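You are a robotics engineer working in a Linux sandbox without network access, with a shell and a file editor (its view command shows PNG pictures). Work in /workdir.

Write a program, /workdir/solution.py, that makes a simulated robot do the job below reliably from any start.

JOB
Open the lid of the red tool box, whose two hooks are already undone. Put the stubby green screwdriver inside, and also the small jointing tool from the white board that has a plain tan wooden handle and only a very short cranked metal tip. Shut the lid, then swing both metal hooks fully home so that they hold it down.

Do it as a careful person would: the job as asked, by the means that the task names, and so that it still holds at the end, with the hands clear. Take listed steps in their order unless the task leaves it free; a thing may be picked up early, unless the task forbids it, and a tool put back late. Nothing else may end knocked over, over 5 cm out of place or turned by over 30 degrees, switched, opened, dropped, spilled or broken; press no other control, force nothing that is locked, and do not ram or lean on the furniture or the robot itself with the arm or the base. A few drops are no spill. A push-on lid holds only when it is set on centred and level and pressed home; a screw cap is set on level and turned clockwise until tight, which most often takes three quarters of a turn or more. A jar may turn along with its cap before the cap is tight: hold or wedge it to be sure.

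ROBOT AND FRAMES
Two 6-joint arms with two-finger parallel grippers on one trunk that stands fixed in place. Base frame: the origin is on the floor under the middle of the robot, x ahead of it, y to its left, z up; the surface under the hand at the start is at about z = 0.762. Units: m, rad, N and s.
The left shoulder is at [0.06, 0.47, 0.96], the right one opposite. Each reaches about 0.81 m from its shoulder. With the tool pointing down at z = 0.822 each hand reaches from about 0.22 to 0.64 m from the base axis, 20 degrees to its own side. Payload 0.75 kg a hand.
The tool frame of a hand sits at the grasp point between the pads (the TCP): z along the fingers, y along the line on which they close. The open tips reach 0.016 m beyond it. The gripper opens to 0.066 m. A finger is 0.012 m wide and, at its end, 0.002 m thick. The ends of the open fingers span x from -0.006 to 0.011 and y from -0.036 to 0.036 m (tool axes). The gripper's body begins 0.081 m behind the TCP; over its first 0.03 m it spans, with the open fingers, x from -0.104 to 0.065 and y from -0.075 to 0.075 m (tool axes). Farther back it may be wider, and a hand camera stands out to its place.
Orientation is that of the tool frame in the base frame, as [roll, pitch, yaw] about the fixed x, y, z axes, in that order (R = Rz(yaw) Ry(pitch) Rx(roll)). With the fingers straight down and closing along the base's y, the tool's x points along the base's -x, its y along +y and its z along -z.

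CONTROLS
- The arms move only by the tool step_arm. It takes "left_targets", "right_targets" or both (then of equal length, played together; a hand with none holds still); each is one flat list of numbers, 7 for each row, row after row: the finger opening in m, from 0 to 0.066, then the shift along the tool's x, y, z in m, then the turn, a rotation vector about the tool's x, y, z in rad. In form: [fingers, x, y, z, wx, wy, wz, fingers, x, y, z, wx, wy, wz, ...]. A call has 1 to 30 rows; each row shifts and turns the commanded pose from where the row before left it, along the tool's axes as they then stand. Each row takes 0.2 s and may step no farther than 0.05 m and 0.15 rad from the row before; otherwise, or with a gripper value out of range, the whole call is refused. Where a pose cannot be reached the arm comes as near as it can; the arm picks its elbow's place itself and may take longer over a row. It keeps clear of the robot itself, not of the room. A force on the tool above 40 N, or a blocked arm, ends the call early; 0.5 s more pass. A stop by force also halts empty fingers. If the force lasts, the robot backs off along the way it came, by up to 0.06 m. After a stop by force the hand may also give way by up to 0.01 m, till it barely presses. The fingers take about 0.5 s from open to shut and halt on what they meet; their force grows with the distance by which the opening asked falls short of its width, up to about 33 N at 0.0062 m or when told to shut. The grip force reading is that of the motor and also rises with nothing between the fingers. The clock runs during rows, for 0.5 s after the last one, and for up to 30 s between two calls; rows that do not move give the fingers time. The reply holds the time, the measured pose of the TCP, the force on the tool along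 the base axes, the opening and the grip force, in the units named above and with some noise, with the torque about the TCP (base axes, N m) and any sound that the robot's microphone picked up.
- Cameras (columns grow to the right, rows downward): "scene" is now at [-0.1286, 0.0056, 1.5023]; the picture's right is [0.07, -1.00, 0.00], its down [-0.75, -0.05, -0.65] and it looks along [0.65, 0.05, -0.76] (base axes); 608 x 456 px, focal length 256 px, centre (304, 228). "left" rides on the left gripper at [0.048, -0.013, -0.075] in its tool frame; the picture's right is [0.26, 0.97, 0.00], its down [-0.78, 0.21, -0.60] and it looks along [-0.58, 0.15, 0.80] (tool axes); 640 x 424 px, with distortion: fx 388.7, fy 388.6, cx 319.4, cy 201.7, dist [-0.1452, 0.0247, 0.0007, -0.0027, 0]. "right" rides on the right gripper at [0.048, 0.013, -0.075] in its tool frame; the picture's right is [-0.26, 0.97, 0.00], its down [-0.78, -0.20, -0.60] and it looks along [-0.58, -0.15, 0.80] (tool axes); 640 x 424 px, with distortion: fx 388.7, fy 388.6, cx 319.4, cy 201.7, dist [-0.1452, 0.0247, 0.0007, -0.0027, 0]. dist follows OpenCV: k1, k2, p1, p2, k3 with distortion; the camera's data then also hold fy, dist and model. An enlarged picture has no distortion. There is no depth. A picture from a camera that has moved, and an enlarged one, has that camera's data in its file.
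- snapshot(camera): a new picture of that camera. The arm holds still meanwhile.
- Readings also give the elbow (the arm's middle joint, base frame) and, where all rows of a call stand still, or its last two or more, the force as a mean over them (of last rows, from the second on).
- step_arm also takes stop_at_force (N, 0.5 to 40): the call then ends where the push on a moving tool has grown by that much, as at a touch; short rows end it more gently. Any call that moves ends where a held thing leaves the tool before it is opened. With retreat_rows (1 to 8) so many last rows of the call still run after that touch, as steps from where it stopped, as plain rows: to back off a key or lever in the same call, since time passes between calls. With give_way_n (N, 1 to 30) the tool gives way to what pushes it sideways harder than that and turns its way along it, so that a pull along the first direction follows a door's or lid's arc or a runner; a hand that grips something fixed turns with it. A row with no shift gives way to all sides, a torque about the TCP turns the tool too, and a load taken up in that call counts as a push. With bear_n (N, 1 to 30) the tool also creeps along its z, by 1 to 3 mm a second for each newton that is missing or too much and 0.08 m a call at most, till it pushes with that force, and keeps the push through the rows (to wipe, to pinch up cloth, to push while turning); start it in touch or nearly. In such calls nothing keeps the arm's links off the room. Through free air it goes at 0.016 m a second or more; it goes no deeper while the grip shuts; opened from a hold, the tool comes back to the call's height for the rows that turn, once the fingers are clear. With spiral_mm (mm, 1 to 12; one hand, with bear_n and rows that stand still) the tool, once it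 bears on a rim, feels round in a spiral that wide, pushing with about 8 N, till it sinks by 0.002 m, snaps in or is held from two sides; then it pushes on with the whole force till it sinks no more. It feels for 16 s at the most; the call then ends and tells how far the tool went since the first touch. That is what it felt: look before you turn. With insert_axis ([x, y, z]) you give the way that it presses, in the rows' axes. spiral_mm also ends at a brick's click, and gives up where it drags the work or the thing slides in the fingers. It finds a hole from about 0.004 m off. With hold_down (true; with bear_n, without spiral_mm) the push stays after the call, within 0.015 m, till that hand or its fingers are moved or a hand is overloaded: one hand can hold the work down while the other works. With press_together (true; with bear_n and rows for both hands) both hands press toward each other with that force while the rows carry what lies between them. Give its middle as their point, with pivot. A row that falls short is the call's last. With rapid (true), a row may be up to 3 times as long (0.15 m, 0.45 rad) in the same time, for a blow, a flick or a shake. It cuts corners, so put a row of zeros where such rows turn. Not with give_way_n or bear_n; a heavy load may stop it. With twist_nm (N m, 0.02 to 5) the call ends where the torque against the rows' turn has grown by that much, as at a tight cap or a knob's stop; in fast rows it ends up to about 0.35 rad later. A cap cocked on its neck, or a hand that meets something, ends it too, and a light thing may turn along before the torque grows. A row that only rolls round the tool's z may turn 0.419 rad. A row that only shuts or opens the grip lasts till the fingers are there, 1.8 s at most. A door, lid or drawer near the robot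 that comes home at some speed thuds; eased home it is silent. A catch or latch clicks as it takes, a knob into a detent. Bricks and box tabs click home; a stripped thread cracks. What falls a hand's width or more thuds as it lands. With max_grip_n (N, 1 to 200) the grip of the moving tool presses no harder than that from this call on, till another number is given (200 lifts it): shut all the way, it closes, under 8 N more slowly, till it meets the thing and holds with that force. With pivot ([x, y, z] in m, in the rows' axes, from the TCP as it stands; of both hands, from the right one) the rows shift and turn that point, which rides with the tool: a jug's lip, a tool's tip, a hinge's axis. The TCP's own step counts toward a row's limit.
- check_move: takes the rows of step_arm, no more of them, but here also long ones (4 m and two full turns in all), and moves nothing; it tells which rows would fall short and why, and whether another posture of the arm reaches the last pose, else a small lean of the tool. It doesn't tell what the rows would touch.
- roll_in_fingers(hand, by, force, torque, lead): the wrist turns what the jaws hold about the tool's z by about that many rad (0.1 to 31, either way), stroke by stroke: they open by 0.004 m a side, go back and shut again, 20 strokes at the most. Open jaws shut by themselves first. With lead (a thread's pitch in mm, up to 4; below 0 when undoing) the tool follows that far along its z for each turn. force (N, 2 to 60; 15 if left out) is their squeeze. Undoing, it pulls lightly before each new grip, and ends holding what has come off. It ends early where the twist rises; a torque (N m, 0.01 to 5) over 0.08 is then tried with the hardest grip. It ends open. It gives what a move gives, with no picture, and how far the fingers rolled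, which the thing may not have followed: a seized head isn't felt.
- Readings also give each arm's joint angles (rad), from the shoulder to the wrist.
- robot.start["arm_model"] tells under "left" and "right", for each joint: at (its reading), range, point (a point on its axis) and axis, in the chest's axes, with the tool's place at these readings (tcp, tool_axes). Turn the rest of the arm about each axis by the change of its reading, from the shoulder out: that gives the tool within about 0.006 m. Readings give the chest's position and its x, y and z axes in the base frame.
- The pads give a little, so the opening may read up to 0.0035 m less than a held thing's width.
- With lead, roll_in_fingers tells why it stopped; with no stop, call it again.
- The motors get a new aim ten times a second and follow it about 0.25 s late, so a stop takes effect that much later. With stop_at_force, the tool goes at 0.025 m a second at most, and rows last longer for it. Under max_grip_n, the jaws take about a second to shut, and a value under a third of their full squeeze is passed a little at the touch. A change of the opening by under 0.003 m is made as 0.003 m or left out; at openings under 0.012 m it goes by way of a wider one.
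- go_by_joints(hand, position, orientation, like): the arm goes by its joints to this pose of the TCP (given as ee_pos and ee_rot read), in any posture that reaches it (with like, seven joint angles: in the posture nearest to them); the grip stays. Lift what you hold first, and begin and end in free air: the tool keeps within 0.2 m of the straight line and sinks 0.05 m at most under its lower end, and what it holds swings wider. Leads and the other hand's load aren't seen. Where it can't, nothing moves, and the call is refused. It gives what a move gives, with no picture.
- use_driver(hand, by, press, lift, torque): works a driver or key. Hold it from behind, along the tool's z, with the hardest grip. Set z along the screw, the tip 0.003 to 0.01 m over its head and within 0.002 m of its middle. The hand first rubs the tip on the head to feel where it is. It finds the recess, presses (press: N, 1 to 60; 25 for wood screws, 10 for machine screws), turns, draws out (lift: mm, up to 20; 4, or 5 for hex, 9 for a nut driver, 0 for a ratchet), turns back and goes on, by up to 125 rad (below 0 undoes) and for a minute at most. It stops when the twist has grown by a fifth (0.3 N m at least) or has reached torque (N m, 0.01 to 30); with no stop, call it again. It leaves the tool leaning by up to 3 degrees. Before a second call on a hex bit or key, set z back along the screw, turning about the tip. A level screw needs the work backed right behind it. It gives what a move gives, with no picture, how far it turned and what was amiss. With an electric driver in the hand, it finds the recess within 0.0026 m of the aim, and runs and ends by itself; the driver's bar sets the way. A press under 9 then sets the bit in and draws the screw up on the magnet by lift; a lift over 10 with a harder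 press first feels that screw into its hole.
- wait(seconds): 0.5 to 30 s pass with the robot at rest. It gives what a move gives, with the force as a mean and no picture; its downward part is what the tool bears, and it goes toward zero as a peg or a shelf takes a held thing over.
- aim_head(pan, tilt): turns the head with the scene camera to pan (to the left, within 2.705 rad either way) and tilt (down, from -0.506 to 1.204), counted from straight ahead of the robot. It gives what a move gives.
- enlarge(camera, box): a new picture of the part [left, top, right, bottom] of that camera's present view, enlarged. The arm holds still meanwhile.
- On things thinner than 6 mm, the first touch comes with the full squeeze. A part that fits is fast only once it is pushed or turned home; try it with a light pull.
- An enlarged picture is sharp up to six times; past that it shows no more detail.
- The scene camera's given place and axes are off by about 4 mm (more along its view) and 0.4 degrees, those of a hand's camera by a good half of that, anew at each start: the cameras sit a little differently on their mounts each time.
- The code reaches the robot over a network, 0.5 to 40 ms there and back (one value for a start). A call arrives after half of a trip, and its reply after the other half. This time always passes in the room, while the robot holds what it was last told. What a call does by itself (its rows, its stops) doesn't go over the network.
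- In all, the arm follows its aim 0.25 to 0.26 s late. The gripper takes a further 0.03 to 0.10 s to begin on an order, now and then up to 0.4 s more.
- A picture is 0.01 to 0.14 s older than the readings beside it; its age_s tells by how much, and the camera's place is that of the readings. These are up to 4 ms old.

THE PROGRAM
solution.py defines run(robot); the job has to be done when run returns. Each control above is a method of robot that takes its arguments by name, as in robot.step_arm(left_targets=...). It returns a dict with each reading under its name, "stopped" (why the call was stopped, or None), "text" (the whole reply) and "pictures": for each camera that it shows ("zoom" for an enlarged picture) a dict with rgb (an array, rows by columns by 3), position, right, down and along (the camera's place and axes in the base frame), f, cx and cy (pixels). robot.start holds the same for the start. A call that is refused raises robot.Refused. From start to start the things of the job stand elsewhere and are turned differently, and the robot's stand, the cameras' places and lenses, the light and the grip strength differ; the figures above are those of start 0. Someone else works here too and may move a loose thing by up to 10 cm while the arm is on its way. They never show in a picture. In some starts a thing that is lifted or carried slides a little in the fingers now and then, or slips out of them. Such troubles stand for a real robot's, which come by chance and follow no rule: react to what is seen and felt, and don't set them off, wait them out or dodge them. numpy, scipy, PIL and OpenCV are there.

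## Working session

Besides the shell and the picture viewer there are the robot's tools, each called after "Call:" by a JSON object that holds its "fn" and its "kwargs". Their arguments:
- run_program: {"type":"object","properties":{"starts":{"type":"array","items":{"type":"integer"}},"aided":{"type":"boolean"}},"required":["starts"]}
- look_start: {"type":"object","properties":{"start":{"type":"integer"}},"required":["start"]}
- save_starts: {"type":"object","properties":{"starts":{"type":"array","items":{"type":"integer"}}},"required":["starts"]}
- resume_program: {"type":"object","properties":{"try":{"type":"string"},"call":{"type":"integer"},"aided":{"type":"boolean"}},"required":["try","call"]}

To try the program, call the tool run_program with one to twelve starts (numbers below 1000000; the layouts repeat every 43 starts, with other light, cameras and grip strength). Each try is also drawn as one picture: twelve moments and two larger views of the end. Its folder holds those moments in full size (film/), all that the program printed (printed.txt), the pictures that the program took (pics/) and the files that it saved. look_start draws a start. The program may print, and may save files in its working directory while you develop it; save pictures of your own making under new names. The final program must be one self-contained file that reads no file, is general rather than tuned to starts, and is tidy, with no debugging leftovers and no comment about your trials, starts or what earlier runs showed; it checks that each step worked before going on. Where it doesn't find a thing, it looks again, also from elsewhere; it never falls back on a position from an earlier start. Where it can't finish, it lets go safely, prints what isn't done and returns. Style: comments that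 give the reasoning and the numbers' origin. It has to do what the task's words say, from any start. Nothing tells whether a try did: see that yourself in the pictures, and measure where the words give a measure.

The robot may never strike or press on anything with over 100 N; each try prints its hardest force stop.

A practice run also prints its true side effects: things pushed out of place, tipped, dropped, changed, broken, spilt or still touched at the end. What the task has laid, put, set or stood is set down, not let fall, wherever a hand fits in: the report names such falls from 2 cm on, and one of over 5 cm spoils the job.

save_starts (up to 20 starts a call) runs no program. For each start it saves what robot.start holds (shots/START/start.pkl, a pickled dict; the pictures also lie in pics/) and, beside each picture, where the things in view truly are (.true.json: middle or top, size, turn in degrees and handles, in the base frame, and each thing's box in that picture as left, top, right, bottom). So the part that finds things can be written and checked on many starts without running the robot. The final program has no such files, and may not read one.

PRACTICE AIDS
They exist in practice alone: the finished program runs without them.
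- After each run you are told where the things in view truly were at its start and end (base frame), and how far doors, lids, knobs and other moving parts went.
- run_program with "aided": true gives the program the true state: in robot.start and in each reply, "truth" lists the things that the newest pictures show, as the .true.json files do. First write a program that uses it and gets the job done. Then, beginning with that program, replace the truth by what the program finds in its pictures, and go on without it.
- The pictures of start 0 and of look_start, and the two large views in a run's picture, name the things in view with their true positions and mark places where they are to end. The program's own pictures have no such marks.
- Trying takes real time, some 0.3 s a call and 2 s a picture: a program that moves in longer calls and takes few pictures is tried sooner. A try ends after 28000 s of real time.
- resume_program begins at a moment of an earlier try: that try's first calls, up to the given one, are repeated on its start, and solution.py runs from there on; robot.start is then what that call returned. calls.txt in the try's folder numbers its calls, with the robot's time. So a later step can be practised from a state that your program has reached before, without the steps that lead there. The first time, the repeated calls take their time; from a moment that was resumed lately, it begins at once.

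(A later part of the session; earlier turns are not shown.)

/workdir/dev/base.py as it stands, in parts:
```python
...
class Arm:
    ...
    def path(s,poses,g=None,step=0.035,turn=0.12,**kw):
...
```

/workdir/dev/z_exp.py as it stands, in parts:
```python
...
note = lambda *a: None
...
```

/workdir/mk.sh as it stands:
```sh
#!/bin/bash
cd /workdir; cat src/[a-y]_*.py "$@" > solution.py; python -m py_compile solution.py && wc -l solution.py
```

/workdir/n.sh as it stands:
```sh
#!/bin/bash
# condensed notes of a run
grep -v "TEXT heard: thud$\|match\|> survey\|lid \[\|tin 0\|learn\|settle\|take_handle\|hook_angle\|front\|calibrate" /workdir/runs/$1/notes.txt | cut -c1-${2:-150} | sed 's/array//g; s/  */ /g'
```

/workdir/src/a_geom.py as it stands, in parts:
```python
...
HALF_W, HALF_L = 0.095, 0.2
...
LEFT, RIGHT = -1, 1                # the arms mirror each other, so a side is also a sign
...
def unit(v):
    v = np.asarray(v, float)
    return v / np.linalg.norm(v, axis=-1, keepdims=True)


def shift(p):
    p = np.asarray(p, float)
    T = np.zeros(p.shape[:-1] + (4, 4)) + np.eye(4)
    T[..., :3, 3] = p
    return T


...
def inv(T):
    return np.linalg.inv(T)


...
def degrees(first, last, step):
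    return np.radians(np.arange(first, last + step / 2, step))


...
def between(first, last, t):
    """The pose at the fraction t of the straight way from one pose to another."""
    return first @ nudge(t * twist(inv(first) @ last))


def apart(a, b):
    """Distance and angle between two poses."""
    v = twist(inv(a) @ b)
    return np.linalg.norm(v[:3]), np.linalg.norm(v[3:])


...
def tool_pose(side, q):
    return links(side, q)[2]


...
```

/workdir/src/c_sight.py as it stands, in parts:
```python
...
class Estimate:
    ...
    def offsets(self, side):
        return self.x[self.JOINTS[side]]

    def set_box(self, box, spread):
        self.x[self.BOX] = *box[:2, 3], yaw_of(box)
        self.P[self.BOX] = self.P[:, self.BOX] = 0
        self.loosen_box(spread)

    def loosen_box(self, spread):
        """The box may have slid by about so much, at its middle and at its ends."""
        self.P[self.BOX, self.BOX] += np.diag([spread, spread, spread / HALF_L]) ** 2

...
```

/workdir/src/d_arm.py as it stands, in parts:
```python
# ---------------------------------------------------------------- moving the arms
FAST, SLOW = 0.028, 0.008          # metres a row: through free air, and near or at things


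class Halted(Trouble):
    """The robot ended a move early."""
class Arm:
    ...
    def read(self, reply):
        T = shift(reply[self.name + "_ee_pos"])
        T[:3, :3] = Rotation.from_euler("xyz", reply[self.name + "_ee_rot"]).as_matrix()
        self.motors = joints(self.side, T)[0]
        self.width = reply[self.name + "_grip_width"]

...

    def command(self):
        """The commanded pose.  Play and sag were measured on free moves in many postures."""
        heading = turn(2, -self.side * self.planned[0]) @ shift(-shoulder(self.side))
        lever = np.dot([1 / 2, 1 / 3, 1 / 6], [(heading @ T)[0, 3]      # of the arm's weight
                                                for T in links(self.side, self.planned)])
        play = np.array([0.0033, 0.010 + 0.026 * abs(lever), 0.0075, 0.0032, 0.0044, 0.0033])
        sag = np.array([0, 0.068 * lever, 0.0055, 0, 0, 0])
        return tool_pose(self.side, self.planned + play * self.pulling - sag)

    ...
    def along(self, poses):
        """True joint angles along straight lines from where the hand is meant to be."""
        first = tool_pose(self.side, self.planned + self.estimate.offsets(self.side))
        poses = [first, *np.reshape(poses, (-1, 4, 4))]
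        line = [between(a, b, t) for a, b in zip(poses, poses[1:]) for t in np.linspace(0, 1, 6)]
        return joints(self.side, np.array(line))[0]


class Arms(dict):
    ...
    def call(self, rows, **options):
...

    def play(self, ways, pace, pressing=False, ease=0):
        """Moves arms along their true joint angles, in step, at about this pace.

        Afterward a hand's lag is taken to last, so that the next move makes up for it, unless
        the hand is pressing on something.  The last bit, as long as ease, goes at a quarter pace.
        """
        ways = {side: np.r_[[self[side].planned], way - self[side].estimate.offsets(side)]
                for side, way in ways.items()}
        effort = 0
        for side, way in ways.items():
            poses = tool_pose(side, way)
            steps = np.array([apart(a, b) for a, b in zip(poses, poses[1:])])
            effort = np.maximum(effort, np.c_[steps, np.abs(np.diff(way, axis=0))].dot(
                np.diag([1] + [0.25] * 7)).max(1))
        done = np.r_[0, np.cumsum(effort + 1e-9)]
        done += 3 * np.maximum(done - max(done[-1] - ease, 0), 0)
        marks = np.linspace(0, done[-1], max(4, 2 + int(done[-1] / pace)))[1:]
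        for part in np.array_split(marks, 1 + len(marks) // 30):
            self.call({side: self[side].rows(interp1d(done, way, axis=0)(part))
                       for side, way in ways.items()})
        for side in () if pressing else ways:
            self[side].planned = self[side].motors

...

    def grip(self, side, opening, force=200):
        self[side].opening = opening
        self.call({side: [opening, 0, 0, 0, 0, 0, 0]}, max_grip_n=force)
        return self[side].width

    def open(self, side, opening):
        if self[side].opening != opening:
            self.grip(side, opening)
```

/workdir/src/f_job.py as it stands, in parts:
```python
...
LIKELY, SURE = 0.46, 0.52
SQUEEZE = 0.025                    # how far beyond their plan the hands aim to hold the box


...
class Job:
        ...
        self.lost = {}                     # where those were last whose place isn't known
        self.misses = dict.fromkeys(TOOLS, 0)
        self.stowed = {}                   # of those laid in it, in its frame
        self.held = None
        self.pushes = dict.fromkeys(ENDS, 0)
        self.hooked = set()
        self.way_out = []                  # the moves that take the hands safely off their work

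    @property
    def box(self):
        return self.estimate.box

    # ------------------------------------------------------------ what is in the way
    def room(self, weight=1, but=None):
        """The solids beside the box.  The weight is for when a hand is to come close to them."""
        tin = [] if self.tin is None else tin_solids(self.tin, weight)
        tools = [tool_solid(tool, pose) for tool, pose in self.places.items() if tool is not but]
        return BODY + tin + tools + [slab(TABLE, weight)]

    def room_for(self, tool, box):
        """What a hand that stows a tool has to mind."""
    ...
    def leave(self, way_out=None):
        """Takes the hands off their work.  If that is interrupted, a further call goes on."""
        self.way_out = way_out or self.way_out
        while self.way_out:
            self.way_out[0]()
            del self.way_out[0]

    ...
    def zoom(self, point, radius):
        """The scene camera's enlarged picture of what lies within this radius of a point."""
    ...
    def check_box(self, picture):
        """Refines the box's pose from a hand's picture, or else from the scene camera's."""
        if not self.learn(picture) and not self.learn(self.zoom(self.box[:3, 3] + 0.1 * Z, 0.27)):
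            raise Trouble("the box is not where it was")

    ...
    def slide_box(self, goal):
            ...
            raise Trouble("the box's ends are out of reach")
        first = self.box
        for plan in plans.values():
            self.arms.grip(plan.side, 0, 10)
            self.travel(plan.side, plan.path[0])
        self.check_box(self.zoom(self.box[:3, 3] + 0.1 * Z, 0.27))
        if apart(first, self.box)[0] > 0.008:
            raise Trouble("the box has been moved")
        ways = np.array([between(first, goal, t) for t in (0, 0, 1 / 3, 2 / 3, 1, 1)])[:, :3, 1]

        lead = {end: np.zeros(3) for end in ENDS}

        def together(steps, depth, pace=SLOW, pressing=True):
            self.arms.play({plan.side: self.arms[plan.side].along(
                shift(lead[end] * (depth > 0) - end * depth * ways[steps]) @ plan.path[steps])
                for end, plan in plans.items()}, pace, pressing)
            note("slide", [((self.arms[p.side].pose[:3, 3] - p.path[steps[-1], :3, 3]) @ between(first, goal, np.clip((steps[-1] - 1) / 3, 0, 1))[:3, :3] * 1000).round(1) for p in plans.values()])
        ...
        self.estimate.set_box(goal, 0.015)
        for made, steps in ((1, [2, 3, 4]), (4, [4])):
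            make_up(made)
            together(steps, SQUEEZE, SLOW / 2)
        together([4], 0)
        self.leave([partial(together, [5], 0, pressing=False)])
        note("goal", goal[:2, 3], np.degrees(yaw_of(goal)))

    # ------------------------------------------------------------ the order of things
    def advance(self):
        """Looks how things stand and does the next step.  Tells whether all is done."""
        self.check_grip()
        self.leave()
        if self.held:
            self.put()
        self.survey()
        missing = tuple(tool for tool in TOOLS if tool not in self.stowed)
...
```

Call:
{"fn": "resume_program", "kwargs": {"try": "016_start90", "call": 168, "aided": true}}

```text
start 90: the program ran to its end; ended at 406 s after 10 calls; force stops 0; side effects: tool box is still touched; tool box lid is still touched; picture: runs/018_start90/film.png
truly, at the start (base frame, m): tool box lid middle [0.388, -0.139, 0.915], turned to -0.0 degrees (shut 0.0, open 105.0); stubby screwdriver middle [0.38, 0.21, 0.939], turned -90.0 degrees; tool box middle [0.388, -0.139, 0.822], turned 69.0 degrees; short jointer middle [0.674, -0.433, 0.792], turned 67.0 degrees; lid middle [0.38, 0.21, 0.921], turned -90.0 degrees; emulsion tin middle [0.38, 0.21, 0.84], turned -90.0 degrees
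truly, at the end (base frame, m): tool box lid middle [0.354, -0.15, 0.915], turned to -0.0 degrees (shut 0.0, open 105.0); tool box middle [0.353, -0.15, 0.822], turned 96.0 degrees; lid middle [0.38, 0.21, 0.921], turned -90.0 degrees; emulsion tin middle [0.38, 0.21, 0.84], turned -90.0 degrees; tan rag middle [0.563, -0.214, 0.765], its own corners [[0.588, -0.122, 0.769], [0.509, -0.244, 0.763], [0.59, -0.302, 0.767], [0.51, -0.182, 0.763]], 62% lying open; filling spatula middle [0.646, 0.217, 0.788], turned 113.0 degrees; flat jointer middle [0.772, -0.294, 0.793], turned 6.0 degrees
truly, parts that move: tool box lid turns from 0 (shut) to 105 (open) degrees: -0 at the start, -0 to -0 on the way, -0 at the end; fixings drawer slides from 0 (shut) to 330 (open) mm: 0 at the start, 0 to 0 on the way, 0 at the end
start [0.268 0.084 0.912] [ 2.3 -1.   6.8] [ 0.318 -0.357  0.879] [ 1.6 -3.1  5.8] ([0.345, -0.126], 95.0) None 387.1
press [0.268 0.075 0.907] [-7.9 20.   6.3] [ 0.319 -0.349  0.875] [  6.4 -16.6  -1.3] ([0.345, -0.126], 95.0) None 389.8
clock: 389.8
left_ee_pos: [0.2675, 0.0751, 0.9074]
left_ee_rot: [-2.723, -0.033, -3.03]
left_force: [-7.9, 20.0, 6.3]
left_mean force: [-6.68, 15.91, 5.04]
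left_torque: [-0.48, -0.06, -0.18]
left_grip_width: 0.0
left_grasp_force: 0.2
left_joint angles: [0.993, 0.194, 0.0, 1.913, 0.333, 0.696, 0.89]
left_elbow: [0.1241, 0.3722, 1.243]
right_ee_pos: [0.3186, -0.3488, 0.8752]
right_ee_rot: [1.967, 0.003, -3.131]
right_force: [6.4, -16.6, -1.3]
right_mean force: [5.35, -12.5, -0.09]
right_torque: [-0.15, 0.04, 0.39]
right_grip_width: 0.0
right_grasp_force: 0.0
right_joint angles: [-0.237, 0.311, 0.0, 2.421, 1.187, 1.304, -1.162]
right_elbow: [0.2039, -0.505, 1.2269]
left joints allow a turn abou
press [0.268 0.075 0.907] [-6.7 16.6  7.2] [ 0.318 -0.349  0.875] [  6.8 -17.7  -1.8] ([0.345, -0.126], 95.0) None 391.3
x+ [0.293 0.077 0.905] [-17.3  24.9   3.6] [ 0.346 -0.348  0.877] [ -8.7 -11.6   5.2] ([0.359, -0.129], 92.0) None 393.9
x- [0.286 0.078 0.904] [14.3  8.   8.5] [ 0.319 -0.348  0.872] [ 11.3 -22.9  -8.6] ([0.356, -0.126], 93.0) None 396.4
x+ [0.295 0.076 0.904] [-18.1  31.5   5.3] [ 0.347 -0.349  0.876] [ -8.8 -17.1   4.7] ([0.362, -0.129], 93.0) None 398.9
x- [0.288 0.078 0.904] [14.4 14.9 11.2] [ 0.32  -0.348  0.872] [ 12.3 -29.9  -9.2] ([0.359, -0.127], 93.0) None 401.5
y- [0.273 0.05  0.903] [-10.2  31.8   2.5] [ 0.316 -0.375  0.876] [-4.5 -6.3  2.3] ([0.353, -0.149], 96.0) None 404.0
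none [0.273 0.05  0.903] [-7.9 29.2  3.8] [ 0.317 -0.376  0.876] [-5.2 -6.1  1.6] ([0.353, -0.15], 96.0) None 405.5
```

```bash
cd /workdir; cat > dev/sub.py <<'E'
def sub(file,a,b):
    p='/workdir/src/'+file;s=open(p).read();assert s.count(a)==1,(s.count(a),a);open(p,'w').write(s.replace(a,b))
def cut(file,first,last,b):
    "replace from `first` up to (not including) `last`"
    p='/workdir/src/'+file;s=open(p).read();assert s.count(first)==1,first;i=s.index(first);j=s.index(last,i) if last else len(s);open(p,'w').write(s[:i]+b+s[j:])
E
cd dev; python - <<'E'
from sub import *
sub('d_arm.py','''FAST, SLOW = 0.028, 0.008          # metres a row: through free air, and near or at things
''','''FAST, SLOW = 0.028, 0.008          # metres a row: through free air, and near or at things
# Dragging the box takes about 10 N a hand; a harder squeeze brings the reading near the 40 N stop.
CLAMP = dict(bear_n=10, press_together=True)
''')
sub('d_arm.py','''    def command(self):''','''    @property
    def aim(self):
        return tool_pose(self.side, self.planned + self.estimate.offsets(self.side))

    def command(self):''')
sub('d_arm.py','''        first = tool_pose(self.side, self.planned + self.estimate.offsets(self.side))
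        poses = [first, *np''','''        poses = [self.aim, *np''')
sub('d_arm.py',"def play(self, ways, pace, pressing=False, ease=0):","def play(self, ways, pace, pressing=False, ease=0, **options):")
sub('d_arm.py',"for side, way in ways.items()})\n        for side in ()","for side, way in ways.items()}, **options)\n        for side in ()")
sub('d_arm.py','''    def grip(self, side, opening''','''    def clamp(self):
        """Lets the shut hands creep toward each other, for 2 s, onto what stands between them."""
        self.call({side: [0] * 7 * 10 for side in self}, **CLAMP)
        for arm in self.values():
            arm.planned = arm.motors

    def carry(self, moves):
        """Takes what is clamped through these rigid moves."""
        self.play({side: arm.along(moves @ arm.aim) for side, arm in self.items()}, SLOW / 2,
                  pressing=True, **CLAMP)

    def unclamp(self):
        leftward = unit((self[LEFT].pose - self[RIGHT].pose)[:3, 3] * [1, 1, 0])
        for arm in self.values():
            arm.planned = arm.motors
        for out, up in ((0.02, 0), (0, 0.04)):
            self.play({side: arm.along(shift(up * Z - side * out * leftward) @ arm.pose)
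                       for side, arm in self.items()}, SLOW)

    def grip(self, side, opening''')
sub('f_job.py',"SQUEEZE = 0.025                    # how far beyond their plan the hands aim to hold the box\n","")
cut('f_job.py',"        ways = np.array([between(first, goal, t)","    # ------------------------------------------------------------ the order",'''        self.way_out = [self.arms.unclamp]
        self.arms.play({plan.side: self.arms[plan.side].along(plan.path[1])
                        for plan in plans.values()}, SLOW)
        self.last_seen = None
        self.arms.clamp()
        # The box trails the soft arms by 10 to 15 mm, which a second and a third go make up for.
        for _ in range(3):
            self.arms.carry(np.array([between(self.box, goal, t) for t in np.linspace(0.2, 1, 5)])
                            @ inv(self.box))
            self.estimate.set_box(goal, 0.012)
            self.check_box(self.zoom(goal[:3, 3] + 0.1 * Z, 0.27))
            distance, angle = apart(self.box, goal)
            note("slide", round(distance * 1000), np.degrees(angle).round(1), self.robot.last['left_force'], self.robot.last['right_force'])
            if not 0.005 < distance + HALF_L * angle < 0.035:      # there, or the tips slip
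                break
        self.leave()
        self.estimate.loosen_box(0.003)

''')
E
cd ..; ./mk.sh dev/z_log.py
```

```text
1996 solution.py
```

Call:
{"fn": "run_program", "kwargs": {"starts": [88,90,92,96,99,106], "aided": true}}

```text
start 88: the program ran to its end; ended at 505 s after 232 calls; force stops 0; side effects: none; picture: runs/019_start88/film.png
truly, at the start (base frame, m): tool box lid middle [0.448, 0.042, 0.916], turned to -0.0 degrees (shut 0.0, open 105.0); stubby screwdriver middle [0.38, 0.41, 0.939], turned -90.0 degrees; tool box middle [0.449, 0.042, 0.822], turned -89.0 degrees; short jointer middle [0.674, -0.233, 0.792], turned 67.0 degrees; right tool box hook middle [0.347, -0.103, 0.869], turned to 50.2 degrees (shut 0.0, open 80.0); left tool box hook middle [0.341, 0.183, 0.869], turned to 50.9 degrees (shut 0.0, open 80.0); lid middle [0.38, 0.41, 0.921], turned -90.0 degrees; emulsion tin middle [0.38, 0.41, 0.84], turned -90.0 degrees
truly, at the end (base frame, m): tool box lid middle [0.458, 0.041, 0.916], turned to -0.0 degrees (shut 0.0, open 105.0); tool box middle [0.459, 0.041, 0.823], turned -88.0 degrees; right tool box hook middle [0.358, -0.081, 0.889], turned to 0.0 degrees (shut 0.0, open 80.0); left tool box hook middle [0.35, 0.157, 0.889], turned to 0.0 degrees (shut 0.0, open 80.0); lid middle [0.38, 0.41, 0.921], turned -90.0 degrees; emulsion tin middle [0.38, 0.41, 0.84], turned -90.0 degrees
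truly, parts that move: tool box lid turns from 0 (shut) to 105 (open) degrees: -0 at the start, -0 to 105 on the way, -0 at the end; right tool box hook turns from 0 (shut) to 80 (open) degrees: 50.2 at the start, -0 to 52 on the way, 0 at the end; left tool box hook turns from 0 (shut) to 80 (open) degrees: 50.9 at the start, -0 to 52.5 on the way, 0 at the end; safety drawer slides from 0 (shut) to 330 (open) mm: 0 at the start, 0 to 0 on the way, 0 at the end
Both tools are in the box; the lid is shut and both hooks are home.

start 90: the program ran to its end; ended at 495 s after 215 calls; force stops 0; side effects: none; picture: runs/019_start90/film.png
truly, at the start (base frame, m): tool box lid middle [0.388, -0.139, 0.915], turned to -0.0 degrees (shut 0.0, open 105.0); stubby screwdriver middle [0.38, 0.21, 0.939], turned -90.0 degrees; tool box middle [0.388, -0.139, 0.822], turned 69.0 degrees; short jointer middle [0.674, -0.433, 0.792], turned 67.0 degrees; lid middle [0.38, 0.21, 0.921], turned -90.0 degrees; emulsion tin middle [0.38, 0.21, 0.84], turned -90.0 degrees
truly, at the end (base frame, m): tool box lid middle [0.393, -0.137, 0.915], turned to -0.0 degrees (shut 0.0, open 105.0); tool box middle [0.393, -0.136, 0.822], turned 69.0 degrees; right tool box hook middle [0.533, -0.063, 0.889], turned to 0.1 degrees (shut 0.0, open 80.0); left tool box hook middle [0.448, -0.285, 0.889], turned to 0.1 degrees (shut 0.0, open 80.0); lid middle [0.38, 0.21, 0.921], turned -90.0 degrees
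truly, parts that move: tool box lid turns from 0 (shut) to 105 (open) degrees: -0 at the start, -0 to 105 on the way, -0 at the end; right tool box hook turns from 0 (shut) to 80 (open) degrees: 50.9 at the start, -0 to 52.2 on the way, 0.1 at the end; left tool box hook turns from 0 (shut) to 80 (open) degrees: 50.9 at the start, -0 to 52.1 on the way, 0.1 at the end; safety drawer slides from 0 (shut) to 330 (open) mm: 0 at the start, 0 to 0 on the way, 0 at the end
Trying again, as stopped in row 14 (left hand): the arm was blocked (hand on something outside); the commanded pose is now the measured one.
Both tools are in the box; the lid is shut and both hooks are home.

start 92: the program ran to its end; ended at 899 s after 310 calls; force stops 11, the hardest at 40 N; side effects: tool box was pushed out of place; picture: runs/019_start92/film.png
truly, at the start (base frame, m): tool box lid middle [0.415, -0.211, 0.915], turned to -0.0 degrees (shut 0.0, open 105.0); stubby screwdriver middle [0.43, 0.16, 0.939], turned -90.0 degrees; tool box middle [0.415, -0.211, 0.822], turned 127.0 degrees; short jointer middle [0.724, -0.483, 0.792], turned 67.0 degrees; right tool box hook middle [0.414, -0.034, 0.87], turned to 50.4 degrees (shut 0.0, open 80.0); left tool box hook middle [0.584, -0.264, 0.87], turned to 50.2 degrees (shut 0.0, open 80.0); lid middle [0.43, 0.16, 0.921], turned -90.0 degrees; emulsion tin middle [0.43, 0.16, 0.84], turned -90.0 degrees
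truly, at the end (base frame, m): tool box lid middle [0.395, -0.258, 0.915], turned to -0.0 degrees (shut 0.0, open 105.0); tool box middle [0.395, -0.258, 0.822], turned 128.0 degrees; right tool box hook middle [0.405, -0.1, 0.889], turned to 0.0 degrees (shut 0.0, open 80.0); left tool box hook middle [0.551, -0.288, 0.889], turned to 0.2 degrees (shut 0.0, open 80.0)
truly, parts that move: tool box lid turns from 0 (shut) to 105 (open) degrees: -0 at the start, -0 to 105 on the way, -0 at the end; right tool box hook turns from 0 (shut) to 80 (open) degrees: 50.4 at the start, -0 to 52.7 on the way, 0 at the end; left tool box hook turns from 0 (shut) to 80 (open) degrees: 50.2 at the start, -0 to 52.5 on the way, 0.2 at the end; safety drawer slides from 0 (shut) to 330 (open) mm: 0 at the start, 0 to 0 on the way, 0 at the end; fixings drawer slides from 0 (shut) to 330 (open) mm: 0 at the start, 0 to 0 on the way, 0 at the end
Trying again, as stopped in row 7 (right hand): the force on the tool passed its limit at 40 N (the readings are from after the stop); the commanded pose is now the measured one.
Trying again, as stopped in row 12 (right hand): the force on the tool passed its limit at 40 N (the readings are from after the stop); the commanded pose is now the measured one.
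Trying again, as stopped in row 4 (left hand): the force on the tool passed its limit at 40 N (the readings are from after the stop); the commanded pose is now the measured one.
Trying again, as stopped in row 27 (left hand): the force on the tool passed its limit at 40 N (the readings are from after the stop); the commanded pose is now the measured one.
Trying again, as stopped in row 15 (left hand): the force on the tool passed its limit at 40 N (the readings are from after the stop); the commanded pose is now the measured one.
Trying again, as stopped in row 7 (left hand): the force on the tool passed its limit at 40 N (the readings are from after the stop); the commanded pose is now the measured one.
Trying again, as stopped in row 6 (left hand): the force on the tool passed its limit at 40 N (the readings are from after the stop); the commanded pose is now the measured one.
Trying again, as stopped in row 6 (left hand): the force on the tool passed its limit at 40 N (the readings are from after the stop); the commanded pose is now the measured one.
Trying again, as stopped in row 7 (left hand): the force on the tool passed its limit at 40 N (the readings are from after the stop); the commanded pose is now the measured one.
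Trying again, as stopped in row 6 (left hand): the force on the tool passed its limit at 40 N (the readings are from after the stop); the commanded pose is now the measured one.
Trying again, as stopped in row 6 (left hand): the force on the tool passed its limit at 40 N (the readings are from after the stop); the commanded pose is now the measured one.
Not done: slide the box back to its place

start 96: the program ran to its end; ended at 458 s after 196 calls; force stops 1, the hardest at 40 N; side effects: none; picture: runs/019_start96/film.png
truly, at the start (base frame, m): tool box lid middle [0.376, 0.058, 0.915], turned to -0.0 degrees (shut 0.0, open 105.0); stubby screwdriver middle [0.38, 0.36, 0.939], turned -90.0 degrees; tool box middle [0.376, 0.058, 0.822], turned 51.0 degrees; short jointer middle [0.674, -0.283, 0.792], turned 67.0 degrees; lid middle [0.38, 0.36, 0.921], turned -90.0 degrees; emulsion tin middle [0.38, 0.36, 0.84], turned -90.0 degrees
truly, at the end (base frame, m): tool box lid middle [0.381, 0.062, 0.915], turned to -0.0 degrees (shut 0.0, open 105.0); tool box middle [0.381, 0.063, 0.822], turned 51.0 degrees; right tool box hook middle [0.537, 0.089, 0.889], turned to 0.1 degrees (shut 0.0, open 80.0); left tool box hook middle [0.387, -0.096, 0.889], turned to 0.1 degrees (shut 0.0, open 80.0); lid middle [0.38, 0.36, 0.921], turned -90.0 degrees; emulsion tin middle [0.38, 0.36, 0.84], turned -90.0 degrees
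truly, parts that move: tool box lid turns from 0 (shut) to 105 (open) degrees: -0 at the start, -0 to 105 on the way, -0 at the end; right tool box hook turns from 0 (shut) to 80 (open) degrees: 50.3 at the start, -0 to 52.1 on the way, 0.1 at the end; left tool box hook turns from 0 (shut) to 80 (open) degrees: 50.3 at the start, -0 to 52.1 on the way, 0.1 at the end
Trying again, as stopped in row 3 (left hand): the force on the tool passed its limit at 40 N (the readings are from after the stop); the commanded pose is now the measured one.
Both tools are in the box; the lid is shut and both hooks are home.

start 99: the program ran to its end; ended at 444 s after 213 calls; force stops 1, the hardest at 40 N; side effects: emulsion/cap came off; picture: runs/019_start99/film.png
truly, at the start (base frame, m): tool box lid middle [0.443, -0.073, 0.915], turned to -0.0 degrees (shut 0.0, open 105.0); stubby screwdriver middle [0.38, 0.31, 0.939], turned -90.0 degrees; tool box middle [0.443, -0.073, 0.822], turned 85.0 degrees; short jointer middle [0.674, -0.333, 0.792], turned 67.0 degrees; lid middle [0.38, 0.31, 0.921], turned -90.0 degrees; emulsion tin middle [0.38, 0.31, 0.84], turned -90.0 degrees
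truly, at the end (base frame, m): tool box lid middle [0.432, -0.061, 0.915], turned to -0.0 degrees (shut 0.0, open 105.0); tool box middle [0.431, -0.061, 0.822], turned 85.0 degrees; right tool box hook middle [0.547, 0.048, 0.889], turned to 0.1 degrees (shut 0.0, open 80.0); left tool box hook middle [0.524, -0.19, 0.889], turned to 0.1 degrees (shut 0.0, open 80.0); lid middle [0.373, 0.318, 0.921], turned -88.0 degrees; emulsion tin middle [0.38, 0.31, 0.84], turned -90.0 degrees
truly, parts that move: tool box lid turns from 0 (shut) to 105 (open) degrees: -0 at the start, -0 to 105 on the way, -0 at the end; right tool box hook turns from 0 (shut) to 80 (open) degrees: 50 at the start, -0 to 52 on the way, 0.1 at the end; left tool box hook turns from 0 (shut) to 80 (open) degrees: 51.1 at the start, -0 to 52.1 on the way, 0.1 at the end
Trying again, as stopped in row 4 (left hand): the force on the tool passed its limit at 40 N (the readings are from after the stop); the commanded pose is now the measured one.
Both tools are in the box; the lid is shut and both hooks are home.

start 106: the program ran to its end; ended at 1766 s after 743 calls; force stops 0; side effects: none; picture: runs/019_start106/film.png
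truly, at the start (base frame, m): tool box lid middle [0.446, -0.123, 0.915], turned to -0.0 degrees (shut 0.0, open 105.0); stubby screwdriver middle [0.48, 0.21, 0.939], turned -90.0 degrees; tool box middle [0.446, -0.123, 0.822], turned 103.0 degrees; short jointer middle [0.774, -0.433, 0.792], turned 67.0 degrees; lid middle [0.48, 0.21, 0.921], turned -90.0 degrees; emulsion tin middle [0.48, 0.21, 0.84], turned -90.0 degrees
truly, at the end (base frame, m): tool box lid middle [0.414, -0.128, 0.915], turned to -0.0 degrees (shut 0.0, open 105.0); tool box middle [0.413, -0.128, 0.822], turned 98.0 degrees; right tool box hook middle [0.5, 0.005, 0.889], turned to 1.4 degrees (shut 0.0, open 80.0); left tool box hook middle [0.533, -0.233, 0.889], turned to 1.6 degrees (shut 0.0, open 80.0)
truly, parts that move: tool box lid turns from 0 (shut) to 105 (open) degrees: -0 at the start, -0 to 105 on the way, -0 at the end; right tool box hook turns from 0 (shut) to 80 (open) degrees: 50.3 at the start, -0 to 52.6 on the way, 1.4 at the end; safety drawer slides from 0 (shut) to 330 (open) mm: 0 at the start, 0 to 0 on the way, 0 at the end; fixings drawer slides from 0 (shut) to 330 (open) mm: 0 at the start, 0 to 0 on the way, 0 at the end; left tool box hook turns from 0 (shut) to 80 (open) degrees: 50.8 at the start, -0 to 52.6 on the way, 1.6 at the end
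Both tools are in the box; the lid is shut and both hooks are home.
```

```bash
cd /workdir; ./n.sh 019_start99 140 | sed -n 1,60p | grep -v "confirm\|> find"; echo; ./n.sh 019_start90 140 | grep "slide\|STOP\|force\|>" | grep -v "pick\|put\|find"; echo;  ./n.sh 019_start96 140 | grep "slide\|STOP\|force\|>" | grep -v "pick\|put\|find"
```

```text
[30] > slide_box
[38] truth tool box [0.443, -0.073, 0.822] -> [0.432, -0.063, 0.822] 88.0
[39] slide 18 1.5 [25.0, 12.1, -0.4] [-12.4, -22.9, 4.9]
[40] truth tool box [0.432, -0.063, 0.822] -> [0.426, -0.063, 0.822] 90.0
[40] force 35
[41] slide 12 0.1 [29.0, 19.0, -0.2] [14.3, -14.2, -10.9]
[42] STOPPED stopped in row 4 (left hand): the force on the tool passed its limit at 40 N (the readings are from after the stop); the comman
[42] Trying again, as stopped in row 4 (left hand): the force on the tool passed its limit at 40 N (the readings are from after the stop); t
[43] truth stubby screwdriver [0.38, 0.31, 0.939] -> [0.376, 0.315, 0.939] -88.0
[43] TEXT heard: pop
[48] > slide_box
[57] slide 12 0.3 [17.5, 9.6, -0.3] [14.1, -9.2, -8.6]
[59] slide 11 0.6 [26.2, 12.9, -1.1] [14.6, -14.1, -8.3]
[60] force 35
[61] slide 11 0.6 [29.6, 18.6, -1.2] [14.3, -15.3, -8.8]
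[62] truth tool box [0.426, -0.065, 0.822] -> [0.414, -0.073, 0.822] 91.0
[67] > open_lid
[74] truth tool box [0.416, -0.076, 0.822] -> [0.41, -0.073, 0.822] 91.0
[74] force 31
[78] force 32
[80] force 34
[90] > stow screwdriver
[90] > pick screwdriver
[93] spot 0.88 [ 0.374 0.336 0.94 -1.546 0. ] [-6.1 -5.8 -0.4]
[95] spot 0.85 [ 0.373 0.339 0.94 -1.558 0. ] [-2.3 -0.7 -0.1]
[97] spot 0.81 [ 0.374 0.339 0.94 -1.569 0. ] [-0.1 0.8 -0. ]
[101] lower [ 0.7 -1.1 1. ]
[102] grip screwdriver 0.0338
[103] truth stubby screwdriver [0.374, 0.316, 0.939] -> [0.372, 0.317, 1.005] -88.0
[103] > put
[104] truth stubby screwdriver [0.372, 0.317, 1.005] -> [0.428, -0.006, 0.945] -86.0
[106] truth stubby screwdriver [0.428, -0.006, 0.945] -> [0.429, -0.012, 0.944] -86.0
[107] truth stubby screwdriver [0.429, -0.012, 0.944] -> [0.43, -0.009, 0.795] -86.0
[107] lower [0.9 1.1 1.4]
[109] truth stubby screwdriver [0.43, -0.009, 0.794] -> [0.428, -0.019, 0.782] -86.0
[113] inside 0.77 [0.43 0.004 0.782 4.821 0. ]
[117] > stow jointer
[117] > pick jointer
[119] spot 0.52 [ 0.652 -0.342 0.793 1.095 0. ] [ 1.3 -2. 0.4]
[121] spot 0.53 [ 0.663 -0.325 0.793 1.095 0. ] [20.3 -2.2 0.4]
[123] spot 0.46 [ 0.665 -0.324 0.793 1.078 0. ] [ 1.4 -0.6 0.1]
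[126] lower [-0.9 0.7 8.2]
[128] truth short jointer [0.674, -0.333, 0.792] -> [0.68, -0.336, 0.792] 68.0
[128] grip jointer 0.0248
[129] truth short jointer [0.68, -0.336, 0.792] -> [0.679, -0.335, 0.843] 68.0
[129] > put
[130] truth short jointer [0.679, -0.335, 0.843] -> [0.4, -0.127, 0.931] 111.0
[132] truth short jointer [0.4, -0.127, 0.931] -> [0.391, -0.123, 0.933] 112.0
[133] truth short jointer [0.391, -0.123, 0.933] -> [0.393, -0.121, 0.788] 112.0
[133] lower [1.8 3. 4.6]
[136] truth short jointer [0.391, -0.123, 0.788] -> [0.389, -0.124, 0.778] 109.0
[140] inside 0.71 [ 0.38 -0.147 0.778 1.824 0. ]
[143] > shut_lid
[159] force 33
[164] > shut_hook -1
[171] hook pressed [4.215 0.421 6.851]

[30] > slide_box
[38] truth tool box [0.388, -0.142, 0.822] -> [0.387, -0.135, 0.822] 75.0
[38] force 30
[39] STOPPED stopped in row 14 (left hand): the arm was blocked (hand on something outside); the commanded pose is now the measured one
[46] > slide_box
[55] truth tool box [0.388, -0.134, 0.822] -> [0.378, -0.125, 0.822] 83.0
[55] force 37
[56] slide 23 7.3 [31.5, 18.4, 4.6] [-13.3, -21.1, 3.2]
[57] truth tool box [0.378, -0.125, 0.822] -> [0.362, -0.133, 0.822] 88.0
[63] > open_lid
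[71] truth tool box [0.36, -0.137, 0.822] -> [0.355, -0.131, 0.822] 89.0
[88] > stow screwdriver
[103] truth stubby screwdriver [0.379, 0.209, 0.94] -> [0.38, 0.214, 1.012] -89.0
[104] truth stubby screwdriver [0.38, 0.214, 1.012] -> [0.354, -0.056, 0.944] -87.0
[106] truth stubby screwdriver [0.354, -0.057, 0.944] -> [0.363, -0.061, 0.944] -86.0
[107] truth stubby screwdriver [0.363, -0.061, 0.944] -> [0.377, -0.087, 0.797] -87.0
[110] truth stubby screwdriver [0.378, -0.084, 0.794] -> [0.382, -0.095, 0.782] -88.0
[118] > stow jointer
[129] truth short jointer [0.677, -0.433, 0.792] -> [0.677, -0.435, 0.858] 68.0
[130] truth short jointer [0.677, -0.435, 0.858] -> [0.328, -0.134, 0.933] 139.0
[134] truth short jointer [0.332, -0.133, 0.935] -> [0.327, -0.137, 0.785] 138.0
[137] truth short jointer [0.329, -0.136, 0.785] -> [0.331, -0.132, 0.778] 139.0
[145] > shut_lid
[166] > shut_hook -1
[180] > shut_hook 1
[188] truth stubby screwdriver [0.381, -0.095, 0.782] -> [0.381, -0.106, 0.782] -89.0
[188] truth tool box [0.353, -0.136, 0.822] -> [0.352, -0.146, 0.822] 88.0
[188] truth short jointer [0.331, -0.133, 0.778] -> [0.329, -0.142, 0.778] 138.0
[195] > slide_box
[203] truth stubby screwdriver [0.381, -0.108, 0.782] -> [0.411, -0.109, 0.782] -97.0
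[203] truth tool box [0.353, -0.148, 0.822] -> [0.377, -0.145, 0.822] 80.0
[203] truth short jointer [0.33, -0.145, 0.778] -> [0.354, -0.138, 0.778] 130.0
[204] truth stubby screwdriver [0.411, -0.109, 0.782] -> [0.437, -0.108, 0.782] -105.0
[204] truth tool box [0.377, -0.145, 0.822] -> [0.398, -0.138, 0.822] 72.0
[204] truth short jointer [0.354, -0.138, 0.778] -> [0.376, -0.129, 0.778] 124.0
[205] slide 11 3.7 [-16.7, 21.4, -0.1] [8.4, -15.9, -4.2]
[207] slide 9 1.6 [-15.4, 21.9, 0.9] [9.6, -16.0, -3.4]
[209] slide 8 1.0 [-12.8, 24.7, -1.0] [10.5, -13.7, -5.6]

[31] > slide_box
[39] truth tool box [0.376, 0.058, 0.822] -> [0.382, 0.06, 0.822] 60.0
[39] force 34
[40] truth tool box [0.382, 0.06, 0.822] -> [0.385, 0.052, 0.822] 70.0
[40] force 33
[41] truth tool box [0.385, 0.052, 0.822] -> [0.385, 0.034, 0.822] 82.0
[41] force 33
[42] slide 10 2.2 [22.2, 12.2, -0.2] [-19.4, -27.1, -0.9]
[43] truth tool box [0.385, 0.034, 0.822] -> [0.38, 0.028, 0.822] 81.0
[43] force 33
[44] slide 2 1.5 [-9.8, 31.1, 0.6] [15.5, -9.2, -1.5]
[45] force 32
[46] slide 1 0.5 [-13.4, 29.0, 1.0] [15.7, -12.5, -0.9]
[47] truth tool box [0.377, 0.026, 0.822] -> [0.371, 0.023, 0.822] 79.0
[52] > open_lid
[74] > stow screwdriver
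[86] truth stubby screwdriver [0.381, 0.359, 0.94] -> [0.379, 0.36, 1.01] -93.0
[87] truth stubby screwdriver [0.379, 0.36, 1.01] -> [0.361, 0.09, 0.942] -104.0
[90] truth stubby screwdriver [0.362, 0.087, 0.94] -> [0.363, 0.089, 0.791] -103.0
[93] truth stubby screwdriver [0.359, 0.086, 0.79] -> [0.357, 0.08, 0.782] -104.0
[100] > stow jointer
[112] truth short jointer [0.677, -0.284, 0.792] -> [0.676, -0.28, 0.861] 68.0
[113] truth short jointer [0.676, -0.28, 0.861] -> [0.414, 0.01, 0.943] 82.0
[115] truth short jointer [0.414, 0.01, 0.943] -> [0.417, 0.011, 0.952] 82.0
[116] truth short jointer [0.417, 0.011, 0.952] -> [0.419, 0.011, 0.801] 82.0
[119] truth short jointer [0.415, 0.011, 0.799] -> [0.422, 0.003, 0.778] 84.0
[127] > shut_lid
[148] > shut_hook -1
[162] > shut_hook 1
[176] > slide_box
[184] truth stubby screwdriver [0.359, 0.083, 0.782] -> [0.378, 0.105, 0.782] -115.0
[184] truth tool box [0.372, 0.029, 0.822] -> [0.381, 0.049, 0.822] 69.0
[184] truth short jointer [0.424, 0.007, 0.778] -> [0.429, 0.017, 0.778] 74.0
[185] truth stubby screwdriver [0.378, 0.105, 0.782] -> [0.391, 0.118, 0.782] -124.0
[185] truth tool box [0.381, 0.049, 0.822] -> [0.383, 0.063, 0.822] 59.0
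[185] truth short jointer [0.429, 0.017, 0.778] -> [0.426, 0.024, 0.778] 64.0
[186] truth stubby screwdriver [0.391, 0.118, 0.782] -> [0.4, 0.125, 0.782] -132.0
[186] truth tool box [0.383, 0.063, 0.822] -> [0.385, 0.071, 0.822] 51.0
[187] slide 15 0.2 [-13.5, 20.8, -2.1] [-9.5, -21.3, 1.1]
[188] force 38
[189] slide 9 0.7 [36.0, 11.9, -2.6] [0.4, 8.0, -1.6]
[190] STOPPED stopped in row 3 (left hand): the force on the tool passed its limit at 40 N (the readings are from after the stop); the comma
[190] Trying again, as stopped in row 3 (left hand): the force on the tool passed its limit at 40 N (the readings are from after the stop); 
```

```bash
cd /workdir; ./n.sh 019_start92 110 | grep "slide\|STOP\|force\|>\|cpu" | grep -v "pick\|put\|find\|Trying\|truth stub\|truth short"| head -70; echo;  ./n.sh 019_start106 120 | grep "slide\|STOP\|force\|>\|cpu" | grep -v "pick\|put\|find\|truth stub\|truth short" | cut -c1-70 | head -60
```

```text
[29] > slide_box
[36] force 36
[37] truth tool box [0.416, -0.213, 0.822] -> [0.411, -0.218, 0.822] 124.0
[37] STOPPED stopped in row 7 (right hand): the force on the tool passed its limit at 40 N (the readings are f
[43] > slide_box
[51] STOPPED stopped in row 12 (right hand): the force on the tool passed its limit at 40 N (the readings are 
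[57] > slide_box
[65] truth tool box [0.41, -0.217, 0.822] -> [0.396, -0.203, 0.822] 120.0
[65] force 33
[66] truth tool box [0.396, -0.203, 0.822] -> [0.373, -0.176, 0.822] 113.0
[66] force 31
[67] slide 19 3.1 [4.6, -7.4, 1.8] [23.2, -19.8, -6.1]
[68] truth tool box [0.373, -0.176, 0.822] -> [0.357, -0.175, 0.822] 109.0
[69] slide 4 0.9 [8.2, -5.8, 1.5] [21.3, -19.3, -6.3]
[70] STOPPED stopped in row 4 (left hand): the force on the tool passed its limit at 40 N (the readings are fr
[77] > open_lid
[99] > stow screwdriver
[124] > stow jointer
[135] truth pointing jointer [0.831, -0.522, 0.792] -> [0.833, -0.528, 0.792] 35.0
[150] > shut_lid
[163] truth tool box [0.353, -0.177, 0.822] -> [0.36, -0.173, 0.822] 107.0
[170] > shut_hook -1
[174] force 32
[178] force 30
[184] > slide_box
[192] truth tool box [0.357, -0.175, 0.822] -> [0.376, -0.208, 0.822] 116.0
[192] STOPPED stopped in row 27 (left hand): the force on the tool passed its limit at 40 N (the readings are 
[199] > slide_box
[206] force 35
[207] truth tool box [0.376, -0.208, 0.822] -> [0.385, -0.229, 0.822] 122.0
[207] force 39
[208] truth tool box [0.385, -0.229, 0.822] -> [0.391, -0.245, 0.822] 128.0
[208] STOPPED stopped in row 15 (left hand): the force on the tool passed its limit at 40 N (the readings are 
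[215] > shut_hook 1
[222] force 31
[230] > slide_box
[237] STOPPED stopped in row 7 (left hand): the force on the tool passed its limit at 40 N (the readings are f
[243] > slide_box
[250] STOPPED stopped in row 6 (left hand): the force on the tool passed its limit at 40 N (the readings are f
[257] > slide_box
[265] STOPPED stopped in row 6 (left hand): the force on the tool passed its limit at 40 N (the readings are f
[271] > slide_box
[278] STOPPED stopped in row 7 (left hand): the force on the tool passed its limit at 40 N (the readings are f
[285] > slide_box
[292] STOPPED stopped in row 6 (left hand): the force on the tool passed its limit at 40 N (the readings are f
[299] > slide_box
[306] STOPPED stopped in row 6 (left hand): the force on the tool passed its limit at 40 N (the readings are f
[310] Not done: slide the box back to its place
[310] cpu 958

[30] > slide_box
[38] truth tool box [0.446, -0.124, 0.822] -> [0.442, -0.107, 0.822] 9
[39] truth tool box [0.442, -0.107, 0.822] -> [0.423, -0.089, 0.822] 9
[40] slide 23 0.4 [6.2, 5.3, -10.1] [14.0, -21.8, -9.8]
[41] truth tool box [0.422, -0.089, 0.822] -> [0.408, -0.087, 0.822] 8
[42] slide 8 2.2 [17.1, 13.5, -8.1] [14.2, -22.9, -10.4]
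[43] truth tool box [0.408, -0.087, 0.822] -> [0.398, -0.086, 0.822] 9
[44] slide 1 0.5 [17.5, 16.2, -7.7] [-9.1, -18.2, 4.3]
[50] > open_lid
[57] truth tool box [0.394, -0.087, 0.822] -> [0.385, -0.08, 0.822] 91
[74] > stow screwdriver
[100] > stow jointer
[108] force 31
[126] > shut_lid
[146] > shut_hook -1
[160] > slide_box
[169] truth tool box [0.383, -0.085, 0.822] -> [0.374, -0.135, 0.822] 
[169] force 34
[170] truth tool box [0.374, -0.135, 0.822] -> [0.358, -0.178, 0.822] 
[170] force 36
[171] slide 3 1.5 [-11.4, 34.6, -0.2] [-9.6, -8.0, 3.3]
[173] slide 4 1.2 [5.9, 5.3, 0.6] [-10.2, -14.8, 2.3]
[175] slide 5 0.8 [4.0, 7.8, 0.8] [-7.1, -19.3, 2.1]
[181] > shut_hook 1
[196] > slide_box
[204] truth tool box [0.355, -0.18, 0.822] -> [0.38, -0.159, 0.822] 10
[205] truth tool box [0.38, -0.159, 0.822] -> [0.406, -0.129, 0.822] 9
[206] slide 47 4.5 [-16.3, 16.5, -2.7] [-14.7, -13.1, 3.5]
[212] > slide_box
[222] slide 46 4.0 [-13.6, 25.1, 4.4] [-11.5, -9.1, 3.7]
[229] > slide_box
[239] slide 46 4.0 [-13.0, 24.5, 4.6] [-12.1, -10.0, 3.3]
[246] > slide_box
[256] slide 45 3.9 [-12.1, 22.8, 3.0] [-11.7, -10.1, 3.4]
[263] > slide_box
[272] slide 45 4.0 [-15.1, 22.2, 2.5] [-12.9, -11.0, 3.6]
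[278] > slide_box
[287] slide 44 4.1 [-16.7, 23.2, 2.0] [-13.0, -11.4, 4.0]
[293] > slide_box
[302] slide 43 4.3 [-14.6, 21.3, 3.6] [-12.6, -11.9, 4.3]
[308] > slide_box
[317] slide 41 4.5 [-16.5, 22.7, 0.9] [-12.9, -12.5, 3.9]
[323] > slide_box
[332] slide 41 4.6 [-13.2, 21.2, 1.9] [-13.3, -15.0, 2.6]
[338] > slide_box
[347] slide 40 4.5 [-14.6, 22.3, 2.3] [-13.1, -11.7, 2.7]
[353] > slide_box
[362] slide 39 4.7 [-12.1, 21.2, 4.8] [-12.9, -12.6, 3.9]
[368] > slide_box
[377] slide 39 4.7 [-13.8, 21.7, 3.6] [-13.3, -12.2, 4.9]
[383] > slide_box
[392] slide 38 4.7 [-12.8, 19.4, 3.6] [-13.2, -12.8, 3.1]
[398] > slide_box
[407] slide 38 4.7 [-15.1, 20.4, 4.5] [-12.5, -12.4, 4.0]
[413] > slide_box
[422] slide 37 4.8 [-12.5, 20.1, 3.6] [-14.5, -11.9, 4.0]
[428] > slide_box
[437] slide 37 4.8 [-11.8, 21.8, 5.0] [-13.7, -13.0, 2.9]
[443] > slide_box
[452] slide 36 4.8 [-10.4, 21.6, 3.3] [-12.5, -11.2, 4.0]
```

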